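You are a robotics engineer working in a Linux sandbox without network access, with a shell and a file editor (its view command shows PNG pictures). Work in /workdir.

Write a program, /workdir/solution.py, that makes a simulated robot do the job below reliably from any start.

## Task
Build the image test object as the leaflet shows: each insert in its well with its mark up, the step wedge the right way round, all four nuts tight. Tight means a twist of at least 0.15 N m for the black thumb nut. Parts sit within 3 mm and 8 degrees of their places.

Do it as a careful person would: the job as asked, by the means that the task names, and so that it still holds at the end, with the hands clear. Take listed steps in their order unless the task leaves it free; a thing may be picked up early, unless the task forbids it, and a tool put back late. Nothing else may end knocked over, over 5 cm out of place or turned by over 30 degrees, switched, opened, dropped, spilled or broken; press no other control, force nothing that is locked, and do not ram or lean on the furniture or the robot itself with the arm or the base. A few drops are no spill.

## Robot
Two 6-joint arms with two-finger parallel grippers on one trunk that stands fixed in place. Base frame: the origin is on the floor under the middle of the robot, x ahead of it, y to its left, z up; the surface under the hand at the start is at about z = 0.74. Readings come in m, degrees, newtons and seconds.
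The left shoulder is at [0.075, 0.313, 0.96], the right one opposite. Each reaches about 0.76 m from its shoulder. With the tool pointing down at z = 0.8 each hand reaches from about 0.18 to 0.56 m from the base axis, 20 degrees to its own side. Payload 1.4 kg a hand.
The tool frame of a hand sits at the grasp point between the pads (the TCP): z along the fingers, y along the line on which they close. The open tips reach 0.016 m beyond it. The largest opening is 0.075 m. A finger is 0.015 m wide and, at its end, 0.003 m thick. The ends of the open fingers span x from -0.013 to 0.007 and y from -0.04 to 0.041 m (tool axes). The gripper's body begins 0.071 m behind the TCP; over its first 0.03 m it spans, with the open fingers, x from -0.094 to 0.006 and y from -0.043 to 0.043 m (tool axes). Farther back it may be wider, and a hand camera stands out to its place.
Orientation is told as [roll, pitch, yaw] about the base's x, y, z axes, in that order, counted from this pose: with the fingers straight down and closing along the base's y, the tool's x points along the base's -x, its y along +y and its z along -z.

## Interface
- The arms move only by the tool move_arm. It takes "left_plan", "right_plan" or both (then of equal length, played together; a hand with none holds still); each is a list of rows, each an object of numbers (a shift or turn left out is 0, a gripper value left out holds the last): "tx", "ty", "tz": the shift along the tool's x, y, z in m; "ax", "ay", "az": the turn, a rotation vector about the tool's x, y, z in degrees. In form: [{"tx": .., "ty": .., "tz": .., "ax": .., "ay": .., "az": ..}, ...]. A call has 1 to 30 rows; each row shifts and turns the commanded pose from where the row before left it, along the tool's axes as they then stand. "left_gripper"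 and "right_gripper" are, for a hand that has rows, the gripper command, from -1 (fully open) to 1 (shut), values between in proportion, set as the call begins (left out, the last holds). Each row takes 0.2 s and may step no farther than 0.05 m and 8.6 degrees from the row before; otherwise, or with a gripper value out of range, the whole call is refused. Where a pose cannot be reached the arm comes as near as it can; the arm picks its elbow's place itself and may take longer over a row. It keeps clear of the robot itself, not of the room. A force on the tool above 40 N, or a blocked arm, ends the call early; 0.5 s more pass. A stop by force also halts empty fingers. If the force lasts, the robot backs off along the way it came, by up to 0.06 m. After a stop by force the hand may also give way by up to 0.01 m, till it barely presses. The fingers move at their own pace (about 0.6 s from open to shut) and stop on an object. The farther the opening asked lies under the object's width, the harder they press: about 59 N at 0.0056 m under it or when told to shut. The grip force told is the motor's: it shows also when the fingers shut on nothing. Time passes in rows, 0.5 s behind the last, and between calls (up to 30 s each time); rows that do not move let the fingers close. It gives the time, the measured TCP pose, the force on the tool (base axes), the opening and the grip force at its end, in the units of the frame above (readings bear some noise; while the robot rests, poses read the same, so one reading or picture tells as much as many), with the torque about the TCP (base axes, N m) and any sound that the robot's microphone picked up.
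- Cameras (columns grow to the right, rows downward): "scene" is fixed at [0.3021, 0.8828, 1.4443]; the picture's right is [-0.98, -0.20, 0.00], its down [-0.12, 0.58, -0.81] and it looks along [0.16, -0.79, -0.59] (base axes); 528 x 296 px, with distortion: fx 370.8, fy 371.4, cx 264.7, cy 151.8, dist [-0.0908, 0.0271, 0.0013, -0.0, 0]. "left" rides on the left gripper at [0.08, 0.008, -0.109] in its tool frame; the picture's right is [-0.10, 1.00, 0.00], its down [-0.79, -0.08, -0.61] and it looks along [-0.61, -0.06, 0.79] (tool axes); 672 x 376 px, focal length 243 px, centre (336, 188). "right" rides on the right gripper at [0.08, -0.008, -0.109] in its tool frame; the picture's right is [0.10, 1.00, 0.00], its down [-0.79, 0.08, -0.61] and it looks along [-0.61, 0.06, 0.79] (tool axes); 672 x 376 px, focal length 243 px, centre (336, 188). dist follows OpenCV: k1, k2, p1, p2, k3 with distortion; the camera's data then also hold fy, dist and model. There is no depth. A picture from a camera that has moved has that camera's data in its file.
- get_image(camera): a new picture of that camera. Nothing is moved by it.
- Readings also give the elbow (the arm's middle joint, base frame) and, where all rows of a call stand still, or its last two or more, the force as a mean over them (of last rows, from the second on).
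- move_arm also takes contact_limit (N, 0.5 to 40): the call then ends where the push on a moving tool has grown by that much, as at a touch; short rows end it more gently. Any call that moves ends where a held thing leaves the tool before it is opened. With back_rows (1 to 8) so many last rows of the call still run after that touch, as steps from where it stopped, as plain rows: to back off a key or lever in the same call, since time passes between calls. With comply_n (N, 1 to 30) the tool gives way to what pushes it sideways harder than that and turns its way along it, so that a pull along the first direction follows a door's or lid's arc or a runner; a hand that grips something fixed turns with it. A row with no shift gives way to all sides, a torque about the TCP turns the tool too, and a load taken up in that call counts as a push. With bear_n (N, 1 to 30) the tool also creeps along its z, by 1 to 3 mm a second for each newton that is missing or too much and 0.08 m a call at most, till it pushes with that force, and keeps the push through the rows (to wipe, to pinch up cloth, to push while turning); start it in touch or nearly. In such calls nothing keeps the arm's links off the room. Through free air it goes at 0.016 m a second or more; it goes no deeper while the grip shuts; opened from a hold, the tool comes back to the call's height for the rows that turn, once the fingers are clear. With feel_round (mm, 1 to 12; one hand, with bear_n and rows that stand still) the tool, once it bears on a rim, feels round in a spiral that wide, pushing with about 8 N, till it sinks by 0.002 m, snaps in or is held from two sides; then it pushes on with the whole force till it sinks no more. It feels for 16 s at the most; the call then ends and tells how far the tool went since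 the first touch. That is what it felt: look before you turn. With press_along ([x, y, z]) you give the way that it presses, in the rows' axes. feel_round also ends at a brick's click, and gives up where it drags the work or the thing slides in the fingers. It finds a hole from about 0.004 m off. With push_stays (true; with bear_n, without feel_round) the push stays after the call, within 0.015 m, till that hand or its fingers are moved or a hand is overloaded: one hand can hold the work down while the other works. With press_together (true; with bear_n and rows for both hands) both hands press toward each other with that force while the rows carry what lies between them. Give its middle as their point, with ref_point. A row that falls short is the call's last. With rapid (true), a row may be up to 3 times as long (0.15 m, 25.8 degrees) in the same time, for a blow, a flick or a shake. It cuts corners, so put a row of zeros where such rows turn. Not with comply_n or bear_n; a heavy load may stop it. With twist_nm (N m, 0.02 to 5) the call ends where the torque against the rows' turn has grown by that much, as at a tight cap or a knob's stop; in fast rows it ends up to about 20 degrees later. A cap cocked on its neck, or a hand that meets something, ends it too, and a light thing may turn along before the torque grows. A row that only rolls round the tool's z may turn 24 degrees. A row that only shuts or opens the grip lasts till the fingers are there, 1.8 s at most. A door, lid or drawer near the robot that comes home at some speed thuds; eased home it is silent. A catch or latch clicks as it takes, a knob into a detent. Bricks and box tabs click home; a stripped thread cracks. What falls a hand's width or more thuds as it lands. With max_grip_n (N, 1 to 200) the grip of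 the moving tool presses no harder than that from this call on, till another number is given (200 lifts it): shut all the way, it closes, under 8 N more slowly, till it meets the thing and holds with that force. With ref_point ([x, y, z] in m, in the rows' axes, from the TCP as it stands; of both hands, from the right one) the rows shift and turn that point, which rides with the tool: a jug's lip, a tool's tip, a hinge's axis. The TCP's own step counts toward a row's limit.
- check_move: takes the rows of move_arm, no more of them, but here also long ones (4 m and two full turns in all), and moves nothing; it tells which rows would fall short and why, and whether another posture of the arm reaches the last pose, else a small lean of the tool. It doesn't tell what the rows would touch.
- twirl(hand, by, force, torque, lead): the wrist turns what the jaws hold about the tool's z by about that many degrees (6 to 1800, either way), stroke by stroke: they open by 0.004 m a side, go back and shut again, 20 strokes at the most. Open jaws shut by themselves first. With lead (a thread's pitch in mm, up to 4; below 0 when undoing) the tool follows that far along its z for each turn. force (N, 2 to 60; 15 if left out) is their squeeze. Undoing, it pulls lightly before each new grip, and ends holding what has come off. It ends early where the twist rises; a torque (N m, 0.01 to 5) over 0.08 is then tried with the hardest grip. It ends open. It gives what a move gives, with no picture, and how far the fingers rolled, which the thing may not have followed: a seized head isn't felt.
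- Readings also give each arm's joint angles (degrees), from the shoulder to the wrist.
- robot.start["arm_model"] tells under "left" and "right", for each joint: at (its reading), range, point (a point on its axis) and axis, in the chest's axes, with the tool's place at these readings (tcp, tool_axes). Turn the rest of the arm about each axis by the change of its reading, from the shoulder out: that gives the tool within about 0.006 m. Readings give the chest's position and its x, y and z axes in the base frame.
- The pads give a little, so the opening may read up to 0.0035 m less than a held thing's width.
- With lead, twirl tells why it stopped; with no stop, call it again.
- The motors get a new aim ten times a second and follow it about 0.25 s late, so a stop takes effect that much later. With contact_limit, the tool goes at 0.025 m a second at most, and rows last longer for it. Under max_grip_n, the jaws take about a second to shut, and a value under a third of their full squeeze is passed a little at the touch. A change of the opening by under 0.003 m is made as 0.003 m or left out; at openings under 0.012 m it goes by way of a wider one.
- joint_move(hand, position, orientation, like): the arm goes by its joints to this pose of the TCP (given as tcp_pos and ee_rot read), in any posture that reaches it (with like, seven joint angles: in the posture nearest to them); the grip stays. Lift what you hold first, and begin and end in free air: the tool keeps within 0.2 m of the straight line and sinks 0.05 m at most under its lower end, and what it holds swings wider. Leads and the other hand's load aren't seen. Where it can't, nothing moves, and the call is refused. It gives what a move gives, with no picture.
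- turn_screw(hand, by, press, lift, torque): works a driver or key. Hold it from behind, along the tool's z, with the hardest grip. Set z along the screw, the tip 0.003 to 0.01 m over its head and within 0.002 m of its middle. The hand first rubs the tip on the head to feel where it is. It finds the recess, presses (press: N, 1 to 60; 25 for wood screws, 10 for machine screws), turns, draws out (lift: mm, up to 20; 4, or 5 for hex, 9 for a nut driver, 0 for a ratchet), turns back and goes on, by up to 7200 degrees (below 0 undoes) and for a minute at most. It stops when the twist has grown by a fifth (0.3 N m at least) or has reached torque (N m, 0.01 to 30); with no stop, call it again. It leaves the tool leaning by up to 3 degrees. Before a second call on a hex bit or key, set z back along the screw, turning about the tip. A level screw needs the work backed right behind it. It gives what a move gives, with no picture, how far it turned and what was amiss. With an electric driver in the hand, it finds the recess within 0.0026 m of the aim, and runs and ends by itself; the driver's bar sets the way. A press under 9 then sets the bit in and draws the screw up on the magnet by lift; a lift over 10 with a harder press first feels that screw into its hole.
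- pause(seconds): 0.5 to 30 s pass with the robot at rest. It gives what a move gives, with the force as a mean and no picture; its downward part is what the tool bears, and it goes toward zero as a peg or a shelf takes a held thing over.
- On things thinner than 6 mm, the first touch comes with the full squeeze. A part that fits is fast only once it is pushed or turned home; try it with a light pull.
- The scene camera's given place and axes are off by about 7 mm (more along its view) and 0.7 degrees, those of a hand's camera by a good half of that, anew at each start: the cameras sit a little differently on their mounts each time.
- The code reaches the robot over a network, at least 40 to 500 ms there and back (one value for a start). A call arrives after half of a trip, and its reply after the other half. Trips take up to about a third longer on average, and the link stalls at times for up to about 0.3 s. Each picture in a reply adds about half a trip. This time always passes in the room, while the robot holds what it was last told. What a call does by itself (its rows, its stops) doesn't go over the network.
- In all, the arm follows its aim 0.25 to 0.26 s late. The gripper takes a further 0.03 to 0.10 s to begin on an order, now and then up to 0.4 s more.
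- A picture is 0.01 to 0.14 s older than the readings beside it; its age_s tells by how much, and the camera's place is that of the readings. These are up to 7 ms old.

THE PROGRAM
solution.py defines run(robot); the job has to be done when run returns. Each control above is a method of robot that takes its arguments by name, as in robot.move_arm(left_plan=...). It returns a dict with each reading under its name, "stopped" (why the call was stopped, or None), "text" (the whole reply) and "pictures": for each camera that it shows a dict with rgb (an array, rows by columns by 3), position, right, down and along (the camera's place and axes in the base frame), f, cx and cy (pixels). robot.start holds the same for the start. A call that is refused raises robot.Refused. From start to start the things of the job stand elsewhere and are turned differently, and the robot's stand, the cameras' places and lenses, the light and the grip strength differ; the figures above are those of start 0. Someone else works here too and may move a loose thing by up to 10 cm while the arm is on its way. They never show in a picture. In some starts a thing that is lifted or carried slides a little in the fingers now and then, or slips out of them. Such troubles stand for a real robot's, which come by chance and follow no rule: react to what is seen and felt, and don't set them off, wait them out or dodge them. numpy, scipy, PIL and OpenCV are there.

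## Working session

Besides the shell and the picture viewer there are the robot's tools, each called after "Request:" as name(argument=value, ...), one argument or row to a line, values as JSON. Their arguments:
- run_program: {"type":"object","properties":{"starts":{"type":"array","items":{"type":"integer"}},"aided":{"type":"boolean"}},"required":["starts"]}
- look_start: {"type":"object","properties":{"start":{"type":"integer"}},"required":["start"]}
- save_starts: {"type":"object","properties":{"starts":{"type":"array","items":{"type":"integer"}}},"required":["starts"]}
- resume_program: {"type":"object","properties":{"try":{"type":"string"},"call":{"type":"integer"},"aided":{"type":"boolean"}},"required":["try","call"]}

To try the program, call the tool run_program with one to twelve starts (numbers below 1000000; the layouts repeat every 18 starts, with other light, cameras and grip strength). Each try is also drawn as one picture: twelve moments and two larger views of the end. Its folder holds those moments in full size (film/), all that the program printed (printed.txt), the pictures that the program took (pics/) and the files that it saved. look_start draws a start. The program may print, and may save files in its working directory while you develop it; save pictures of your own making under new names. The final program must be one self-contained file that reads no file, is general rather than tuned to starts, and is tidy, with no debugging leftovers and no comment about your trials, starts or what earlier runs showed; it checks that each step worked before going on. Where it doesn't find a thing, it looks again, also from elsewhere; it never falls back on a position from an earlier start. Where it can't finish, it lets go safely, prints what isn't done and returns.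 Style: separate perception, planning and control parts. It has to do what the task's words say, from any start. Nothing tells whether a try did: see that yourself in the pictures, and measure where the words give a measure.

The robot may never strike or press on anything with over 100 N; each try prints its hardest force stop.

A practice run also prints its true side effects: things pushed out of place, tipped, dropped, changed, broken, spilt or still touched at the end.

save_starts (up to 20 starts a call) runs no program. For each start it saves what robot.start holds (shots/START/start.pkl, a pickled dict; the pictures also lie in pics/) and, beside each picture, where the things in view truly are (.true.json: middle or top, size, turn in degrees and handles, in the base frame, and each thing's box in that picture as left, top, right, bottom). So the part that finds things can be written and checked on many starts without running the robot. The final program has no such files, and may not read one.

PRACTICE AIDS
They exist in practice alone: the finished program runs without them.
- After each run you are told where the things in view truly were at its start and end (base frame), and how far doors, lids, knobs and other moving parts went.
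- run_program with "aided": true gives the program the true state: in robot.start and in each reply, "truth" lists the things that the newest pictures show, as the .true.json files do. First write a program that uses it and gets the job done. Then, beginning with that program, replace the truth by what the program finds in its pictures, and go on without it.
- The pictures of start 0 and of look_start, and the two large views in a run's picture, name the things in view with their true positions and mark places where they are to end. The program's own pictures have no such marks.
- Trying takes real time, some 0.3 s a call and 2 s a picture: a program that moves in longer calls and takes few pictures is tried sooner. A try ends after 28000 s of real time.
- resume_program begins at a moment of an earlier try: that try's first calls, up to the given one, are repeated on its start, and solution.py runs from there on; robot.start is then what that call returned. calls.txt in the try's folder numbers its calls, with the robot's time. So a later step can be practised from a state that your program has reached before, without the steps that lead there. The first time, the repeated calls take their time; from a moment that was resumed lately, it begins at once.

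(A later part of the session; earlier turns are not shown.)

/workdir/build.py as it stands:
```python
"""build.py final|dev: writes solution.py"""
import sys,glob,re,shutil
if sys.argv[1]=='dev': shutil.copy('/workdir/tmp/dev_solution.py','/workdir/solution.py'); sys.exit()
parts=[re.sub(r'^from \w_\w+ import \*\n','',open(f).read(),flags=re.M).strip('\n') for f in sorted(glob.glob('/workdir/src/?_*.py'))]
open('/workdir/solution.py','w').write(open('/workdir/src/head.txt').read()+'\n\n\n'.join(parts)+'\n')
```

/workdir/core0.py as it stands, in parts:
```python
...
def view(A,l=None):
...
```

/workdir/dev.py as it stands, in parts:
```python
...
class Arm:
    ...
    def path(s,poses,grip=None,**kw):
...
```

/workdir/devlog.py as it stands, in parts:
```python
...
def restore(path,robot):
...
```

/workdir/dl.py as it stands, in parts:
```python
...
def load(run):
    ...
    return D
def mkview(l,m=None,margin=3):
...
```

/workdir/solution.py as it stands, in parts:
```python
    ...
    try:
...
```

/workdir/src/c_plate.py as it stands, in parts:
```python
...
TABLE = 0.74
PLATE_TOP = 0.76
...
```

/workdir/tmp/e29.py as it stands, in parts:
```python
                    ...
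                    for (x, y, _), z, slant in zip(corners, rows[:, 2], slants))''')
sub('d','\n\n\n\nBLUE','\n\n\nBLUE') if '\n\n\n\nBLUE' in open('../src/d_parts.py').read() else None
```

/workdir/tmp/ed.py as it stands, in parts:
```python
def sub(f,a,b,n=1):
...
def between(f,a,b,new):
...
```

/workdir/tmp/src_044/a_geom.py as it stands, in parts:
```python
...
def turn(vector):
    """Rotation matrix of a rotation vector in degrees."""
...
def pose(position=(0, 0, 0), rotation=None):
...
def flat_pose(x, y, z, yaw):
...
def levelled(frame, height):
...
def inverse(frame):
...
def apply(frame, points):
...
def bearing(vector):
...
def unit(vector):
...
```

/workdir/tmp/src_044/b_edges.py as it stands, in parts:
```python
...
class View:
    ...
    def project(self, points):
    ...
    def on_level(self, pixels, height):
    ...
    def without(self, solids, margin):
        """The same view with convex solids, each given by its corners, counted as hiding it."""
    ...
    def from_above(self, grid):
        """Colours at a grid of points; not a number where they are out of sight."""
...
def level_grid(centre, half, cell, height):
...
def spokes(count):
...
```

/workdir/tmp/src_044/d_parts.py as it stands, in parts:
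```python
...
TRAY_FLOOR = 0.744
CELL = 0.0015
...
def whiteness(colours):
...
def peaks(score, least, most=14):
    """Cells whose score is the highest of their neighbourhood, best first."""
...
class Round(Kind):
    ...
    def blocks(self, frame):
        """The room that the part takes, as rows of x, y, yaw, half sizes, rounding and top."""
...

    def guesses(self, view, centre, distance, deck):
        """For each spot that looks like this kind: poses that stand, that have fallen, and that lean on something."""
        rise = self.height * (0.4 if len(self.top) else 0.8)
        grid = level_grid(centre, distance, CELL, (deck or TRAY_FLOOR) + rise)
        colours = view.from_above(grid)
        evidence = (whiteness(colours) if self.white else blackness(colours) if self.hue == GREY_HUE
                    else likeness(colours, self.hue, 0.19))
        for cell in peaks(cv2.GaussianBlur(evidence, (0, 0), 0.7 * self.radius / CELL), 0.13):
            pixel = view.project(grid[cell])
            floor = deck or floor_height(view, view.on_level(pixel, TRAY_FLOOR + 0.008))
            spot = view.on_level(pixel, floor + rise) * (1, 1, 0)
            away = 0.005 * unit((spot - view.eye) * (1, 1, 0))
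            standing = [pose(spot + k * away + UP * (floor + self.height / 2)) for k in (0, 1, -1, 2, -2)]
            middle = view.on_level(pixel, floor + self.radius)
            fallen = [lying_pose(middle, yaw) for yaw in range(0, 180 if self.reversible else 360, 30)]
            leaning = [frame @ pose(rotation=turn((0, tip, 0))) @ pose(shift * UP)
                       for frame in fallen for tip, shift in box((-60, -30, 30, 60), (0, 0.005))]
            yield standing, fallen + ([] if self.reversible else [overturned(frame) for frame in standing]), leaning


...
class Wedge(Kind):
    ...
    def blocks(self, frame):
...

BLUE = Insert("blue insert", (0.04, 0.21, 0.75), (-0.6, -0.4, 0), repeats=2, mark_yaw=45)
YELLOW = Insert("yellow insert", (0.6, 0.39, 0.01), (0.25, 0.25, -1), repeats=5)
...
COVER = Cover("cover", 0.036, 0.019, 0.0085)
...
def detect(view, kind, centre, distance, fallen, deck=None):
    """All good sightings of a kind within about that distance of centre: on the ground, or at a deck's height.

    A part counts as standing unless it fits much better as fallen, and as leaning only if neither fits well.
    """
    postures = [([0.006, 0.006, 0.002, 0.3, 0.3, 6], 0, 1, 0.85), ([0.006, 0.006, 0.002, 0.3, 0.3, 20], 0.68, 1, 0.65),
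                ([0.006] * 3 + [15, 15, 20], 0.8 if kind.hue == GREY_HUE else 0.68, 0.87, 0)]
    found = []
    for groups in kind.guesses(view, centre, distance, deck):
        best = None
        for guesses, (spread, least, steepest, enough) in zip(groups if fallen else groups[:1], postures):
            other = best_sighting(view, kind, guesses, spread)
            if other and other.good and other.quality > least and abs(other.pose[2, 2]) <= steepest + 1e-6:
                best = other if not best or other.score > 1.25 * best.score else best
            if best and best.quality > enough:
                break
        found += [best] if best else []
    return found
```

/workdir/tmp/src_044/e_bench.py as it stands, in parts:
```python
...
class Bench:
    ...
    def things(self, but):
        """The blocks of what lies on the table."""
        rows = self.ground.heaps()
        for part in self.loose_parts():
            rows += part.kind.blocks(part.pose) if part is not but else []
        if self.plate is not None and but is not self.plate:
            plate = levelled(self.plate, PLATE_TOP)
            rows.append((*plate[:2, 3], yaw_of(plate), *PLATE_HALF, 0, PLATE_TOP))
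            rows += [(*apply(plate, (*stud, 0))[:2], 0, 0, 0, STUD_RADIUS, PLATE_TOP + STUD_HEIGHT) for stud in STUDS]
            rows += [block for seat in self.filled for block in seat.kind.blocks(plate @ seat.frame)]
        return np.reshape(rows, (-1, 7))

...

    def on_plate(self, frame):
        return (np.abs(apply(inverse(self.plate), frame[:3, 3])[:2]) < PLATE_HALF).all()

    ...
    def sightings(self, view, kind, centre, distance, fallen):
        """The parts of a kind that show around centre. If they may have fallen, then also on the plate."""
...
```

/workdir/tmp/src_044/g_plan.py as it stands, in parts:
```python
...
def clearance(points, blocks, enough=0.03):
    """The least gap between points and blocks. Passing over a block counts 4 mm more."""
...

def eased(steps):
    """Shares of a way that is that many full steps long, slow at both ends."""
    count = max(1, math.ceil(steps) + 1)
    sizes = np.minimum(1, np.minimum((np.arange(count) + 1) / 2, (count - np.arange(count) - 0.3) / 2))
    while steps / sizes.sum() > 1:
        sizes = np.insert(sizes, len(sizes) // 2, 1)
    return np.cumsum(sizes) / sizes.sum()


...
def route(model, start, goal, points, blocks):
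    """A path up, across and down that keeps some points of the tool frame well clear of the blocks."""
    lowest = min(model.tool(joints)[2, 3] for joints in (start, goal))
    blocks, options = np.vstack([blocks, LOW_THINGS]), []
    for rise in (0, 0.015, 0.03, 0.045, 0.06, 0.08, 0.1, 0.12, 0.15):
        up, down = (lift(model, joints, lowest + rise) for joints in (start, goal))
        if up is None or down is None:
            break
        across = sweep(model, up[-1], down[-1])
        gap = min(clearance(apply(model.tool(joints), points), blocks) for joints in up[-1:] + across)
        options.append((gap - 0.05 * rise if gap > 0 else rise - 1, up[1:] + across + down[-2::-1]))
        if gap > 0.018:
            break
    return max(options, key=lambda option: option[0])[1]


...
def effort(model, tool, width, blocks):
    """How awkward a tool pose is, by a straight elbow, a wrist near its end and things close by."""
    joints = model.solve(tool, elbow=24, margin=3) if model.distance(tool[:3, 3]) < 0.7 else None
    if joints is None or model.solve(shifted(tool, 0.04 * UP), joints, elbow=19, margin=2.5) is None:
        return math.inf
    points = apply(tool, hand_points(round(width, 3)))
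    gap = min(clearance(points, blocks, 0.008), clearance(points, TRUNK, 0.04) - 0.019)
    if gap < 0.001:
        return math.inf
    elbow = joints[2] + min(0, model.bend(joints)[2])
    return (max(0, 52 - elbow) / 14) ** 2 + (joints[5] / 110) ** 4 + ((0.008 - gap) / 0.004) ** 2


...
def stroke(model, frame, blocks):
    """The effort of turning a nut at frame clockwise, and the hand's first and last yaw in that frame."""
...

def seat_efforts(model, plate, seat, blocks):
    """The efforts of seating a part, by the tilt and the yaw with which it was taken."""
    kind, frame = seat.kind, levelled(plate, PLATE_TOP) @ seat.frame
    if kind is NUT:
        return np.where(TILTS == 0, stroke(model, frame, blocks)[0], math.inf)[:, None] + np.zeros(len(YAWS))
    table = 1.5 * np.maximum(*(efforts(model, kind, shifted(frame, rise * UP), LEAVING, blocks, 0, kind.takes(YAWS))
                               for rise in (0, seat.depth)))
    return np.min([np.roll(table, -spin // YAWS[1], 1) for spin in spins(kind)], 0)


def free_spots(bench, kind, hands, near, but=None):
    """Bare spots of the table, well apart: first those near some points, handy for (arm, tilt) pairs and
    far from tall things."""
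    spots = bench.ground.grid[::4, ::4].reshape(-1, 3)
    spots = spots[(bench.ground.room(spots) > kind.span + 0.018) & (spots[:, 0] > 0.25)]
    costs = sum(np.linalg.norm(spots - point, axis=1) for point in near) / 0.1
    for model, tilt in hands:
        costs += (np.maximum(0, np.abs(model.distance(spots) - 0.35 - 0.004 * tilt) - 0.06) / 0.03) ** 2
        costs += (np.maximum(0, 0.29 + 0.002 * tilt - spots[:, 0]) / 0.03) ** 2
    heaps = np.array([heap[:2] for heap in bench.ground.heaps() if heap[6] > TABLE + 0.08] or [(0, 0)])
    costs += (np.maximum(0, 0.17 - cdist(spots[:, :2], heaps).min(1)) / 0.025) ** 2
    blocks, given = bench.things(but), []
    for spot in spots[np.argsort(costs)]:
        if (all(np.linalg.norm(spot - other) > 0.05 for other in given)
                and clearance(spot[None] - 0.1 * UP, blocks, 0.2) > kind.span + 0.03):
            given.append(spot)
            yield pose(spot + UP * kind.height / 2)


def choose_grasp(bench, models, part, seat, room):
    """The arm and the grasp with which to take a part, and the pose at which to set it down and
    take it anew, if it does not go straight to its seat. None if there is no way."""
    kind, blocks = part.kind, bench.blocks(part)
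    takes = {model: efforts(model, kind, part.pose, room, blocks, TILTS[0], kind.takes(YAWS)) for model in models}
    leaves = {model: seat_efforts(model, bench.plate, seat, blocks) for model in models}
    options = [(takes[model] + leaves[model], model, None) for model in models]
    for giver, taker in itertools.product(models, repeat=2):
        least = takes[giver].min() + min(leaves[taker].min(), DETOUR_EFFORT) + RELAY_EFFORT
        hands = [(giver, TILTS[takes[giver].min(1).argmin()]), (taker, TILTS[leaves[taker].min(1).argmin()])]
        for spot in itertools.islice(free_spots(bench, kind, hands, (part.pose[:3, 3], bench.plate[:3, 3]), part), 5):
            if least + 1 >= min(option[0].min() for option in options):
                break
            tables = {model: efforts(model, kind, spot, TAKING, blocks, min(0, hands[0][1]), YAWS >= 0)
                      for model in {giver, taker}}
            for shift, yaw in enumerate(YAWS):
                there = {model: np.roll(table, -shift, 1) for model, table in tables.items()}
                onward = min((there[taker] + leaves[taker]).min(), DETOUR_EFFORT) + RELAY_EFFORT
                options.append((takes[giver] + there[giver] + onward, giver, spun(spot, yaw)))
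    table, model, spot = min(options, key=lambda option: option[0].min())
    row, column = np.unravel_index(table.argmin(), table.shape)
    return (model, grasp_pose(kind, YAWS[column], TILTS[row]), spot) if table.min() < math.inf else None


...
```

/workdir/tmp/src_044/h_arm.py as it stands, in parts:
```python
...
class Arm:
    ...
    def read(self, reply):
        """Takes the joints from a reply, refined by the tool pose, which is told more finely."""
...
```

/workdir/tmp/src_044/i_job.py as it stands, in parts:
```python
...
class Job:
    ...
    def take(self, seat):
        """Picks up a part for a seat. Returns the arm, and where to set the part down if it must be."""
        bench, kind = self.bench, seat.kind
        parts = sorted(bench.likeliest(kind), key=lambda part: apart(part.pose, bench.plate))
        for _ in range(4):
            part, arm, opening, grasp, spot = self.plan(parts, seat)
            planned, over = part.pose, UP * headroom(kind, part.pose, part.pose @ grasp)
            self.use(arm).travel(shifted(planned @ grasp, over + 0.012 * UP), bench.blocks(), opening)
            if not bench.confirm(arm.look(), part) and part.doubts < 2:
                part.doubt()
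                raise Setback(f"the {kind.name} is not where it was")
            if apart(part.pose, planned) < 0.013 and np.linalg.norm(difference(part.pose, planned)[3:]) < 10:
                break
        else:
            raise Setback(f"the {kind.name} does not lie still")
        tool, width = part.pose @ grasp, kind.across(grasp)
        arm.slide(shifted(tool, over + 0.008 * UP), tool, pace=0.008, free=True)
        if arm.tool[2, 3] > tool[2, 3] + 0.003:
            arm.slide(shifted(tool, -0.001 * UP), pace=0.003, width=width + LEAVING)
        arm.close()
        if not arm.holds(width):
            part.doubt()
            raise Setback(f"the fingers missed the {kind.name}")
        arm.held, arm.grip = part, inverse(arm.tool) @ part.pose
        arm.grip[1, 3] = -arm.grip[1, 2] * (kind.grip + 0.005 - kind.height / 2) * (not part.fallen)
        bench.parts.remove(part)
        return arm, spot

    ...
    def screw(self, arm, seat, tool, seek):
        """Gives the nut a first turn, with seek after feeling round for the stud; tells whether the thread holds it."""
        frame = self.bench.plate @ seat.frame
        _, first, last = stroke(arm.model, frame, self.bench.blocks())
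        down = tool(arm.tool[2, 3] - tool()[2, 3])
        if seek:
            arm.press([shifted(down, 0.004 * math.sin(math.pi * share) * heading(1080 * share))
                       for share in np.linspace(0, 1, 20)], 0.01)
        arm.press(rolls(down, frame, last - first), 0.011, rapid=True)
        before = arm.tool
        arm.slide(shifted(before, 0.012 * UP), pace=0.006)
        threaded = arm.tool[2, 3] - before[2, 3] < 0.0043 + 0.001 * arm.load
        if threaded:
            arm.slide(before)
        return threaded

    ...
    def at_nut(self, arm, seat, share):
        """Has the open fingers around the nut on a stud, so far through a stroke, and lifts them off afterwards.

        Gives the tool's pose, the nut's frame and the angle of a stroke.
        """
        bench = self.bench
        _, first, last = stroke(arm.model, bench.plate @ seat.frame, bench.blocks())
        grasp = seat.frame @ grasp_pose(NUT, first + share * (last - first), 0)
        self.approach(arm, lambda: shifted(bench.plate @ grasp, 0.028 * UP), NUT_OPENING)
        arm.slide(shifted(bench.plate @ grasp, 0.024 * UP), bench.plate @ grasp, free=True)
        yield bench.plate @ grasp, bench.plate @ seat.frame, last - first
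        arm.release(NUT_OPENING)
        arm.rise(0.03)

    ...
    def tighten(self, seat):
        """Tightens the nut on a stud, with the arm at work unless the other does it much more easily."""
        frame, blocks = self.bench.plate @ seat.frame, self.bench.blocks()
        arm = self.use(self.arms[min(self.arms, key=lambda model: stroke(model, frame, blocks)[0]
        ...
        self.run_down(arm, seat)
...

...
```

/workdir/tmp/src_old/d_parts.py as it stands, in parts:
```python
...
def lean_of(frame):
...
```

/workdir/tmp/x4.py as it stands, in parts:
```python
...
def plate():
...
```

```bash
cd /workdir/tmp; cat > e30.py <<'E'
from ed import *
import re
# tilted cover
s=open('../src/d_parts.py').read()
a=s.index("    def guesses(self, view, centre, distance, deck):\n        grid = level_grid(centre, distance + 0.12"); b=s.index("BLUE = Insert")
s=s[:a]+'''    def pinned(self, view, pixels, levels, rolls):
        """Poses with any two holes on two pixels, each at one of some levels, and rolled about the line between."""
        spots = np.vstack([view.on_level(pixels, level) for level in levels])
        frames = []
        for one, other in itertools.combinations(self.holes[:3], 2):
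            first, second = spots[np.argwhere(np.abs(cdist(spots, spots) / np.linalg.norm(other - one) - 1)
                                              < 0.05 / len(levels) ** 0.4).T]
            along = unit(second - first)
            across = unit(np.cross(UP, along))
            axes = np.tile(np.eye(4), (len(along), 1, 1))
            axes[:, :3] = np.stack([along, across, np.cross(along, across), (first + second) / 2], 2)
            middle = flat_pose(*(one + other) / 2, bearing(other - one))
            frames += [axes @ pose(rotation=turn((roll, 0, 0))) @ inverse(middle) for roll in rolls]
        return np.concatenate(frames)

    def guesses(self, view, centre, distance, deck):
        """Poses, level and tilted, in which the rims of the holes and of the collar fall on white."""
        level = (deck or TRAY_FLOOR) + self.sheet
        grid = level_grid(centre, distance + 0.12, CELL, level)
        evidence = whiteness(view.from_above(grid))
        spots = cv2.GaussianBlur(evidence, (0, 0), 0.006 / CELL) - cv2.GaussianBlur(evidence, (0, 0), 0.012 / CELL)
        pixels = view.project(np.reshape([grid[cell] for cell in peaks(spots, 0.08, 24)], (-1, 3)))

        def shown(image, frames, points):
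            placed = points @ frames[:, :3, :3].transpose(0, 2, 1) + frames[:, None, :3, 3]
            cells = np.round((view.on_level(view.project(placed), level) - grid[0, 0]) / CELL).astype(int)
            return image[tuple(np.clip(cells, 0, len(image) - 1).T[1::-1])]

        def likeliest(frames):
            frames = frames[(frames[:, 2, :3] @ self.corners.T).min(1) + frames[:, 2, 3] > TABLE - 0.008]
            holes = np.minimum(shown(spots, frames, self.holes), 0.15).sum(0)
            rim, bore = (shown(evidence, frames, radius * spokes(8) + UP * self.height / 2).mean(0)
                         for radius in (0.0155, 0.007))
            return list(frames[np.argsort(0.3 * (bore - rim) - holes)[:8]])

        yield (likeliest(self.pinned(view, pixels, *ways))
               for ways in (([level], [0]), (TABLE + np.arange(0.008, 0.1, 0.009), range(-30, 31, 5))))


'''+s[b:]
open('../src/d_parts.py','w').write(s)
sub('d','''    postures = [([0.006, 0.006, 0.002, 0.3, 0.3, 6], 0, 1, 0.85), ([0.006, 0.006, 0.002, 0.3, 0.3, 20], 0.68, 1, 0.65),
                ([0.006] * 3''','''    lying = [0.006] * 3 + [6] * 3 if kind is COVER else [0.006, 0.006, 0.002, 0.3, 0.3, 20]
    postures = [([0.006, 0.006, 0.002, 0.3, 0.3, 6], 0, 1, 0.85), (lying, 0.68, 1, 0.65),
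                ([0.006] * 3''')
sub('d','''for guesses, (spread, least, steepest, enough) in zip(groups if fallen else groups[:1], postures):''','''for (spread, least, steepest, enough), guesses in zip(postures if fallen else postures[:1], groups):''')
# levelled plate for planning
sub('e','''    def on_plate(self, frame):''','''    def home(self, seat):
        """Where a seat's part belongs, with the plate taken to lie level on the table as in blocks."""
        return levelled(self.plate, PLATE_TOP) @ seat.frame

    def on_plate(self, frame):''')
sub('e','seat.kind.blocks(plate @ seat.frame)]','seat.kind.blocks(self.home(seat))]')
sub('g','def seat_efforts(model, plate, seat, blocks):','def seat_efforts(model, bench, seat, blocks):')
sub('g','levelled(plate, PLATE_TOP) @ seat.frame','bench.home(seat)')
sub('g','seat_efforts(model, bench.plate, seat, blocks)','seat_efforts(model, bench, seat, blocks)')
sub('i','''        bench, kind = self.bench, seat.kind
        frame = bench.plate @ seat.frame
''','''        bench, kind, frame = self.bench, seat.kind, self.bench.home(seat)
''')
sub('i','''        _, first, last = stroke(arm.model, frame, self.bench.blocks())''','''        _, first, last = stroke(arm.model, self.bench.home(seat), self.bench.blocks())''')
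sub('i','stroke(arm.model, bench.plate @ seat.frame, bench.blocks())','stroke(arm.model, bench.home(seat), bench.blocks())')
sub('i','frame, blocks = self.bench.plate @ seat.frame, self.bench.blocks()','frame, blocks = self.bench.home(seat), self.bench.blocks()')
# halos
sub('g','''def eased(steps):''','''def halos(blocks):
    """The room that tall heaps on the table may take if they overhang."""
    tall = blocks[len(TRUNK):][blocks[len(TRUNK):, 6] > TABLE + 0.08]
    return tall[tall[:, 3] == 0][::2] + (0, 0, 0, 0, 0, 0.07, 0.03)


def eased(steps):''')
sub('g','np.vstack([blocks, LOW_THINGS])','np.vstack([blocks, halos(blocks), LOW_THINGS])')
sub('g','''    return (max(0, 52 - elbow) / 14) ** 2 + (joints[5] / 110) ** 4 + ((0.008 - gap) / 0.004) ** 2''',
'''    closeness = ((0.008 - gap) / 0.004) ** 2 + (clearance(points[::7], halos(blocks), 0) / 0.02) ** 2
    return (max(0, 52 - elbow) / 14) ** 2 + (joints[5] / 110) ** 4 + closeness''')
sub('g','0.17 - cdist(spots[:, :2], heaps).min(1)) / 0.025','0.22 - cdist(spots[:, :2], heaps).min(1)) / 0.02')
E
python3 e30.py; cd ..; cat > tmp/h7.py <<'E'
from dl import *
import devlog
# fallen covers offline
for run in sys.argv[1:]:
  for d in sorted(glob.glob('runs/%s*'%run)):
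    txt=open(d+'/dev.txt').read()
    if not ('drop cover' in txt or 'left the tool' in txt) or not os.path.exists(d+'/ck15.pkl'): continue
    ck=[int(l.split('call')[1].split()[0]) for l in txt.splitlines() if 'CHECKPOINT 15' in l or 'CHECKPOINT 16' in l]+[9999]
    b=devlog.restore(d+'/ck15.pkl',None).bench; out=[]; T=[]
    for l in [l for l in load(d[5:])['log'] if ck[0]+4<l['call']<ck[1] and ('search' in l['tag'] or 'look_at' in l['tag'] or 'take' in l['tag'])][:16]:
        t=[t for t in l['truth'] if 'cover' in t['name']]
        v=mkview(l).without([apply(b.plate@s.frame,s.kind.corners) for s in b.filled],1); t0=time.time()
        S=b.sightings(v,COVER,v.on_level(v.centre*(1,.6),TABLE),.2,True); T.append(time.time()-t0)
        out.append('%d:'%l['call']+(','.join('q%.2f l%.0f %s'%(s.quality,lean_of(s.pose),((s.pose[:3,3]-t[0]['centre'])*1e3).round().astype(int) if t else '?') for s in S) or ('-' if t else '.')))
    if T: print(d[5:],'%.2fs'%np.mean(T),' '.join(' '.join(out).split()))
E
./r h7 046_start15134 038 040 035 034; rm -f dev.txt
```

```text
046_start15134 0.20s 286:q0.86 l4 [18 -2 -1] 288:q0.94 l4 [12 3 1] 290:q0.79 l5 [11 3 2] 292:q0.90 l4 [18 -1 -3] 294:- 296:- 298:- 300:- 302:q0.95 l4 [17 -1 -1] 304:q0.86 l4 [16 -1 -1] 309:- 311:q0.92 l4 [14 2 1] 313:q0.78 l4 [13 2 1] 315:q0.97 l4 [18 -1 -3] 317:- 319:-
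040_start15 0.16s 281:- 283:- 285:- 287:- 289:q0.74 l0 [ 0 -5 1] 299:q0.63 l0 [ 0 -3 -1] 301:- 303:q0.79 l0 [ 0 -3 -1] 305:q0.87 l0 [ 0 -4 -1] 314:q0.87 l0 [ 1 -4 0]
040_start8 0.20s 344:q0.94 l0 [6 5 0] 346:q0.91 l0 [6 5 0] 348:- 350:- 353:q0.82 l0 [7 3 1] 363:q0.87 l0 [ 5 6 -1] 365:- 367:q0.91 l0 [ 6 5 -1] 373:q0.84 l0 [ 6 5 -1] 375:- 377:q0.80 l0 [ 6 5 -1] 379:- 381:q0.82 l0 [ 6 5 -1] 387:q0.86 l0 [ 6 5 -1] 389:- 394:q0.86 l0 [ 6 5 -1]
```

```bash
cd /workdir && ls && ls tmp | head -100 && cat tmp/cfg.json && wc -l src/* && cat build.py
```

```text
__pycache__
build.py
core0.py
dev.py
devlog.py
dl.py
ev
kin.py
lg
mont.py
pics
r
runs
shots
show.py
sl
solution.py
src
start0
tmp
vis.py
__pycache__
a1.py
a10.py
a11.py
a12.py
a13.py
a14.py
a15.py
a16.py
a17.py
a18.py
a19.py
a2.py
a20.py
a3.py
a4.py
a5.py
a6.py
a7.py
a8.py
a9.py
an.py
an2.py
an3.py
b1.py
b2.py
b3.py
b4.py
b5.py
b6.py
ba.py
c1.py
cal.pkl
cal2.pkl
cal3.pkl
cfg.json
cfg_chaos.json
cfg_x.json
ck.py
dev_solution.py
e1.py
e10.py
e11.py
e12.py
e13.py
e14.py
e15.py
e16.py
e17.py
e18.py
e19.py
e2.py
e20.py
e21.py
e22.py
e23.py
e24.py
e25.py
e26.py
e27.py
e28.py
e29.py
e3.py
e30.py
e4.py
e5.py
e6.py
e7.py
ed.py
f1.py
fit1.py
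fit3.pkl
g1.py
g10.py
g11.py
g12.py
g13.py
g2.pkl
g2.py
g3.py
g4.py
g5.py
g6.py
g7.py
g8.py
g9.py
h1.py
h2.py
h3.py
h4.py
h5.py
h6.py
h7.py
h_arm_old.py
l1.py
l2.py
lf.py
lf2.py
lf3.py
m.png
{}
      0 src/__pycache__
    192 src/a_geom.py
    207 src/b_edges.py
    110 src/c_plate.py
    417 src/d_parts.py
    257 src/e_bench.py
    137 src/f_model.py
    355 src/g_plan.py
    200 src/h_arm.py
     10 src/head.txt
    451 src/i_job.py
   2336 totalwc: src/__pycache__: Is a directory
```

```bash
cd /workdir && diff -ru tmp/src_044 src | head -400
```

```text
Binary files tmp/src_044/__pycache__/c_plate.cpython-313.pyc and src/__pycache__/c_plate.cpython-313.pyc differ
Binary files tmp/src_044/__pycache__/g_plan.cpython-313.pyc and src/__pycache__/g_plan.cpython-313.pyc differ
Binary files tmp/src_044/__pycache__/i_job.cpython-313.pyc and src/__pycache__/i_job.cpython-313.pyc differ
diff -ru tmp/src_044/d_parts.py src/d_parts.py
--- tmp/src_044/d_parts.py	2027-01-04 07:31:50.569243951 +0000
+++ src/d_parts.py	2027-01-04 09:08:09.654599260 +0000
@@ -313,23 +313,43 @@
     def posts(self, frame):
         return [(*frame[:2, 3], 0.018, frame[2, 3] + self.height / 2)]
 
+    def pinned(self, view, pixels, levels, rolls):
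+        """Poses with any two holes on two pixels, each at one of some levels, and rolled about the line between."""
+        spots = np.vstack([view.on_level(pixels, level) for level in levels])
+        frames = []
+        for one, other in itertools.combinations(self.holes[:3], 2):
+            first, second = spots[np.argwhere(np.abs(cdist(spots, spots) / np.linalg.norm(other - one) - 1)
+                                              < 0.05 / len(levels) ** 0.4).T]
+            along = unit(second - first)
+            across = unit(np.cross(UP, along))
+            axes = np.tile(np.eye(4), (len(along), 1, 1))
+            axes[:, :3] = np.stack([along, across, np.cross(along, across), (first + second) / 2], 2)
+            middle = flat_pose(*(one + other) / 2, bearing(other - one))
+            frames += [axes @ pose(rotation=turn((roll, 0, 0))) @ inverse(middle) for roll in rolls]
+        return np.concatenate(frames)
+
     def guesses(self, view, centre, distance, deck):
-        grid = level_grid(centre, distance + 0.12, CELL, (deck or TRAY_FLOOR) + self.sheet)
+        """Poses, level and tilted, in which the rims of the holes and of the collar fall on white."""
+        level = (deck or TRAY_FLOOR) + self.sheet
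+        grid = level_grid(centre, distance + 0.12, CELL, level)
         evidence = whiteness(view.from_above(grid))
-        score = cv2.GaussianBlur(evidence, (0, 0), 0.006 / CELL) - cv2.GaussianBlur(evidence, (0, 0), 0.012 / CELL)
-        spots = np.array([grid[cell] for cell in peaks(score, 0.08, 24)]).reshape(-1, 3)
-        found = []
-        for first, second in itertools.permutations(spots, 2):
-            for one, other in itertools.combinations(self.holes[:3], 2):
-                if abs(np.linalg.norm(second - first) / np.linalg.norm(other - one) - 1) < 0.05:
-                    frame = flat_pose(0, 0, 0, bearing(second - first) - bearing(other - one))
-                    frame = shifted(frame, (first + second) / 2 - apply(frame, (one + other) / 2))
-                    collar = view.on_level(view.project(apply(frame, 0.0095 * UP)), grid[0, 0, 2])
-                    marks = np.vstack([apply(frame, self.holes), collar + 0.0155 * spokes(6)])
-                    cells = (marks - grid[0, 0])[None, :, :2] / CELL
-                    holes, rim = sample(score, cells[:, :4], 0), sample(evidence, cells[:, 4:], 0)
-                    found.append((np.minimum(holes, 0.15).sum() + 0.3 * rim.mean(), frame))
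-        yield [[frame for _, frame in sorted(found, key=lambda entry: -entry[0])[:6]]]
+        spots = cv2.GaussianBlur(evidence, (0, 0), 0.006 / CELL) - cv2.GaussianBlur(evidence, (0, 0), 0.012 / CELL)
+        pixels = view.project(np.reshape([grid[cell] for cell in peaks(spots, 0.08, 24)], (-1, 3)))
+
+        def shown(image, frames, points):
+            placed = points @ frames[:, :3, :3].transpose(0, 2, 1) + frames[:, None, :3, 3]
+            cells = np.round((view.on_level(view.project(placed), level) - grid[0, 0]) / CELL).astype(int)
+            return image[tuple(np.clip(cells, 0, len(image) - 1).T[1::-1])]
+
+        def likeliest(frames):
+            frames = frames[(frames[:, 2, :3] @ self.corners.T).min(1) + frames[:, 2, 3] > TABLE - 0.008]
+            holes = np.minimum(shown(spots, frames, self.holes), 0.15).sum(0)
+            rim, bore = (shown(evidence, frames, radius * spokes(8) + UP * self.height / 2).mean(0)
+                         for radius in (0.0155, 0.007))
+            return list(frames[np.argsort(0.3 * (bore - rim) - holes)[:8]])
+
+        yield (likeliest(self.pinned(view, pixels, *ways))
+               for ways in (([level], [0]), (TABLE + np.arange(0.008, 0.1, 0.009), range(-30, 31, 5))))
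 
 
 BLUE = Insert("blue insert", (0.04, 0.21, 0.75), (-0.6, -0.4, 0), repeats=2, mark_yaw=45)
@@ -381,12 +401,13 @@
 
     A part counts as standing unless it fits much better as fallen, and as leaning only if neither fits well.
     """
-    postures = [([0.006, 0.006, 0.002, 0.3, 0.3, 6], 0, 1, 0.85), ([0.006, 0.006, 0.002, 0.3, 0.3, 20], 0.68, 1, 0.65),
+    lying = [0.006] * 3 + [6] * 3 if kind is COVER else [0.006, 0.006, 0.002, 0.3, 0.3, 20]
+    postures = [([0.006, 0.006, 0.002, 0.3, 0.3, 6], 0, 1, 0.85), (lying, 0.68, 1, 0.65),
                 ([0.006] * 3 + [15, 15, 20], 0.8 if kind.hue == GREY_HUE else 0.68, 0.87, 0)]
     found = []
     for groups in kind.guesses(view, centre, distance, deck):
         best = None
-        for guesses, (spread, least, steepest, enough) in zip(groups if fallen else groups[:1], postures):
+        for (spread, least, steepest, enough), guesses in zip(postures if fallen else postures[:1], groups):
             other = best_sighting(view, kind, guesses, spread)
             if other and other.good and other.quality > least and abs(other.pose[2, 2]) <= steepest + 1e-6:
                 best = other if not best or other.score > 1.25 * best.score else best
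diff -ru tmp/src_044/e_bench.py src/e_bench.py
--- tmp/src_044/e_bench.py	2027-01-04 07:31:50.569259111 +0000
+++ src/e_bench.py	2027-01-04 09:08:09.655021790 +0000
@@ -129,7 +129,7 @@
             plate = levelled(self.plate, PLATE_TOP)
             rows.append((*plate[:2, 3], yaw_of(plate), *PLATE_HALF, 0, PLATE_TOP))
             rows += [(*apply(plate, (*stud, 0))[:2], 0, 0, 0, STUD_RADIUS, PLATE_TOP + STUD_HEIGHT) for stud in STUDS]
-            rows += [block for seat in self.filled for block in seat.kind.blocks(plate @ seat.frame)]
+            rows += [block for seat in self.filled for block in seat.kind.blocks(self.home(seat))]
         return np.reshape(rows, (-1, 7))
 
     def room(self, points):
@@ -155,6 +155,10 @@
             self.plate = fit.pose
         return fit
 
+    def home(self, seat):
+        """Where a seat's part belongs, with the plate taken to lie level on the table as in blocks."""
+        return levelled(self.plate, PLATE_TOP) @ seat.frame
+
     def on_plate(self, frame):
         return (np.abs(apply(inverse(self.plate), frame[:3, 3])[:2]) < PLATE_HALF).all()
 
diff -ru tmp/src_044/g_plan.py src/g_plan.py
--- tmp/src_044/g_plan.py	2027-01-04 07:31:50.569288981 +0000
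+++ src/g_plan.py	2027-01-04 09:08:09.656477690 +0000
@@ -26,6 +26,12 @@
     return least
 
 
+def halos(blocks):
+    """The room that tall heaps on the table may take if they overhang."""
+    tall = blocks[len(TRUNK):][blocks[len(TRUNK):, 6] > TABLE + 0.08]
+    return tall[tall[:, 3] == 0][::2] + (0, 0, 0, 0, 0, 0.07, 0.03)
+
+
 def eased(steps):
     """Shares of a way that is that many full steps long, slow at both ends."""
     count = max(1, math.ceil(steps) + 1)
@@ -89,7 +95,7 @@
 def route(model, start, goal, points, blocks):
     """A path up, across and down that keeps some points of the tool frame well clear of the blocks."""
     lowest = min(model.tool(joints)[2, 3] for joints in (start, goal))
-    blocks, options = np.vstack([blocks, LOW_THINGS]), []
+    blocks, options = np.vstack([blocks, halos(blocks), LOW_THINGS]), []
     for rise in (0, 0.015, 0.03, 0.045, 0.06, 0.08, 0.1, 0.12, 0.15):
         up, down = (lift(model, joints, lowest + rise) for joints in (start, goal))
         if up is None or down is None:
@@ -147,7 +153,8 @@
     if gap < 0.001:
         return math.inf
     elbow = joints[2] + min(0, model.bend(joints)[2])
-    return (max(0, 52 - elbow) / 14) ** 2 + (joints[5] / 110) ** 4 + ((0.008 - gap) / 0.004) ** 2
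+    closeness = ((0.008 - gap) / 0.004) ** 2 + (clearance(points[::7], halos(blocks), 0) / 0.02) ** 2
+    return (max(0, 52 - elbow) / 14) ** 2 + (joints[5] / 110) ** 4 + closeness
 
 
 def efforts(model, kind, frame, room, blocks, least_tilt, yaws):
@@ -172,9 +179,9 @@
     return 8 * (1 - gain / len(yaws)) if gain > 3 else math.inf, yaws[first], yaws[last]
 
 
-def seat_efforts(model, plate, seat, blocks):
+def seat_efforts(model, bench, seat, blocks):
     """The efforts of seating a part, by the tilt and the yaw with which it was taken."""
-    kind, frame = seat.kind, levelled(plate, PLATE_TOP) @ seat.frame
+    kind, frame = seat.kind, bench.home(seat)
     if kind is NUT:
         return np.where(TILTS == 0, stroke(model, frame, blocks)[0], math.inf)[:, None] + np.zeros(len(YAWS))
     table = 1.5 * np.maximum(*(efforts(model, kind, shifted(frame, rise * UP), LEAVING, blocks, 0, kind.takes(YAWS))
@@ -192,7 +199,7 @@
         costs += (np.maximum(0, np.abs(model.distance(spots) - 0.35 - 0.004 * tilt) - 0.06) / 0.03) ** 2
         costs += (np.maximum(0, 0.29 + 0.002 * tilt - spots[:, 0]) / 0.03) ** 2
     heaps = np.array([heap[:2] for heap in bench.ground.heaps() if heap[6] > TABLE + 0.08] or [(0, 0)])
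-    costs += (np.maximum(0, 0.17 - cdist(spots[:, :2], heaps).min(1)) / 0.025) ** 2
+    costs += (np.maximum(0, 0.22 - cdist(spots[:, :2], heaps).min(1)) / 0.02) ** 2
     blocks, given = bench.things(but), []
     for spot in spots[np.argsort(costs)]:
         if (all(np.linalg.norm(spot - other) > 0.05 for other in given)
@@ -206,7 +213,7 @@
     take it anew, if it does not go straight to its seat. None if there is no way."""
     kind, blocks = part.kind, bench.blocks(part)
     takes = {model: efforts(model, kind, part.pose, room, blocks, TILTS[0], kind.takes(YAWS)) for model in models}
-    leaves = {model: seat_efforts(model, bench.plate, seat, blocks) for model in models}
+    leaves = {model: seat_efforts(model, bench, seat, blocks) for model in models}
     options = [(takes[model] + leaves[model], model, None) for model in models]
     for giver, taker in itertools.product(models, repeat=2):
         least = takes[giver].min() + min(leaves[taker].min(), DETOUR_EFFORT) + RELAY_EFFORT
diff -ru tmp/src_044/i_job.py src/i_job.py
--- tmp/src_044/i_job.py	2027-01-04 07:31:50.569273471 +0000
+++ src/i_job.py	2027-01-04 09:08:09.656106540 +0000
@@ -215,8 +215,7 @@
 
     def seated_tool(self, arm, seat):
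         """The tool's pose with the held part home in a seat."""
-        bench, kind = self.bench, seat.kind
-        frame = bench.plate @ seat.frame
+        bench, kind, frame = self.bench, seat.kind, self.bench.home(seat)
         if kind is NUT:
             spin = stroke(arm.model, frame, bench.blocks())[1] - bearing(inverse(arm.grip)[:3, 1]) + 90
         else:
@@ -260,7 +259,7 @@
     def screw(self, arm, seat, tool, seek):
         """Gives the nut a first turn, with seek after feeling round for the stud; tells whether the thread holds it."""
         frame = self.bench.plate @ seat.frame
-        _, first, last = stroke(arm.model, frame, self.bench.blocks())
+        _, first, last = stroke(arm.model, self.bench.home(seat), self.bench.blocks())
         down = tool(arm.tool[2, 3] - tool()[2, 3])
         if seek:
             arm.press([shifted(down, 0.004 * math.sin(math.pi * share) * heading(1080 * share))
@@ -301,7 +300,7 @@
         Gives the tool's pose, the nut's frame and the angle of a stroke.
         """
         bench = self.bench
-        _, first, last = stroke(arm.model, bench.plate @ seat.frame, bench.blocks())
+        _, first, last = stroke(arm.model, bench.home(seat), bench.blocks())
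         grasp = seat.frame @ grasp_pose(NUT, first + share * (last - first), 0)
         self.approach(arm, lambda: shifted(bench.plate @ grasp, 0.028 * UP), NUT_OPENING)
         arm.slide(shifted(bench.plate @ grasp, 0.024 * UP), bench.plate @ grasp, free=True)
@@ -329,7 +328,7 @@
 
     def tighten(self, seat):
         """Tightens the nut on a stud, with the arm at work unless the other does it much more easily."""
-        frame, blocks = self.bench.plate @ seat.frame, self.bench.blocks()
+        frame, blocks = self.bench.home(seat), self.bench.blocks()
         arm = self.use(self.arms[min(self.arms, key=lambda model: stroke(model, frame, blocks)[0]
                                      - (model is self.active.model))])
         self.run_down(arm, seat)
```

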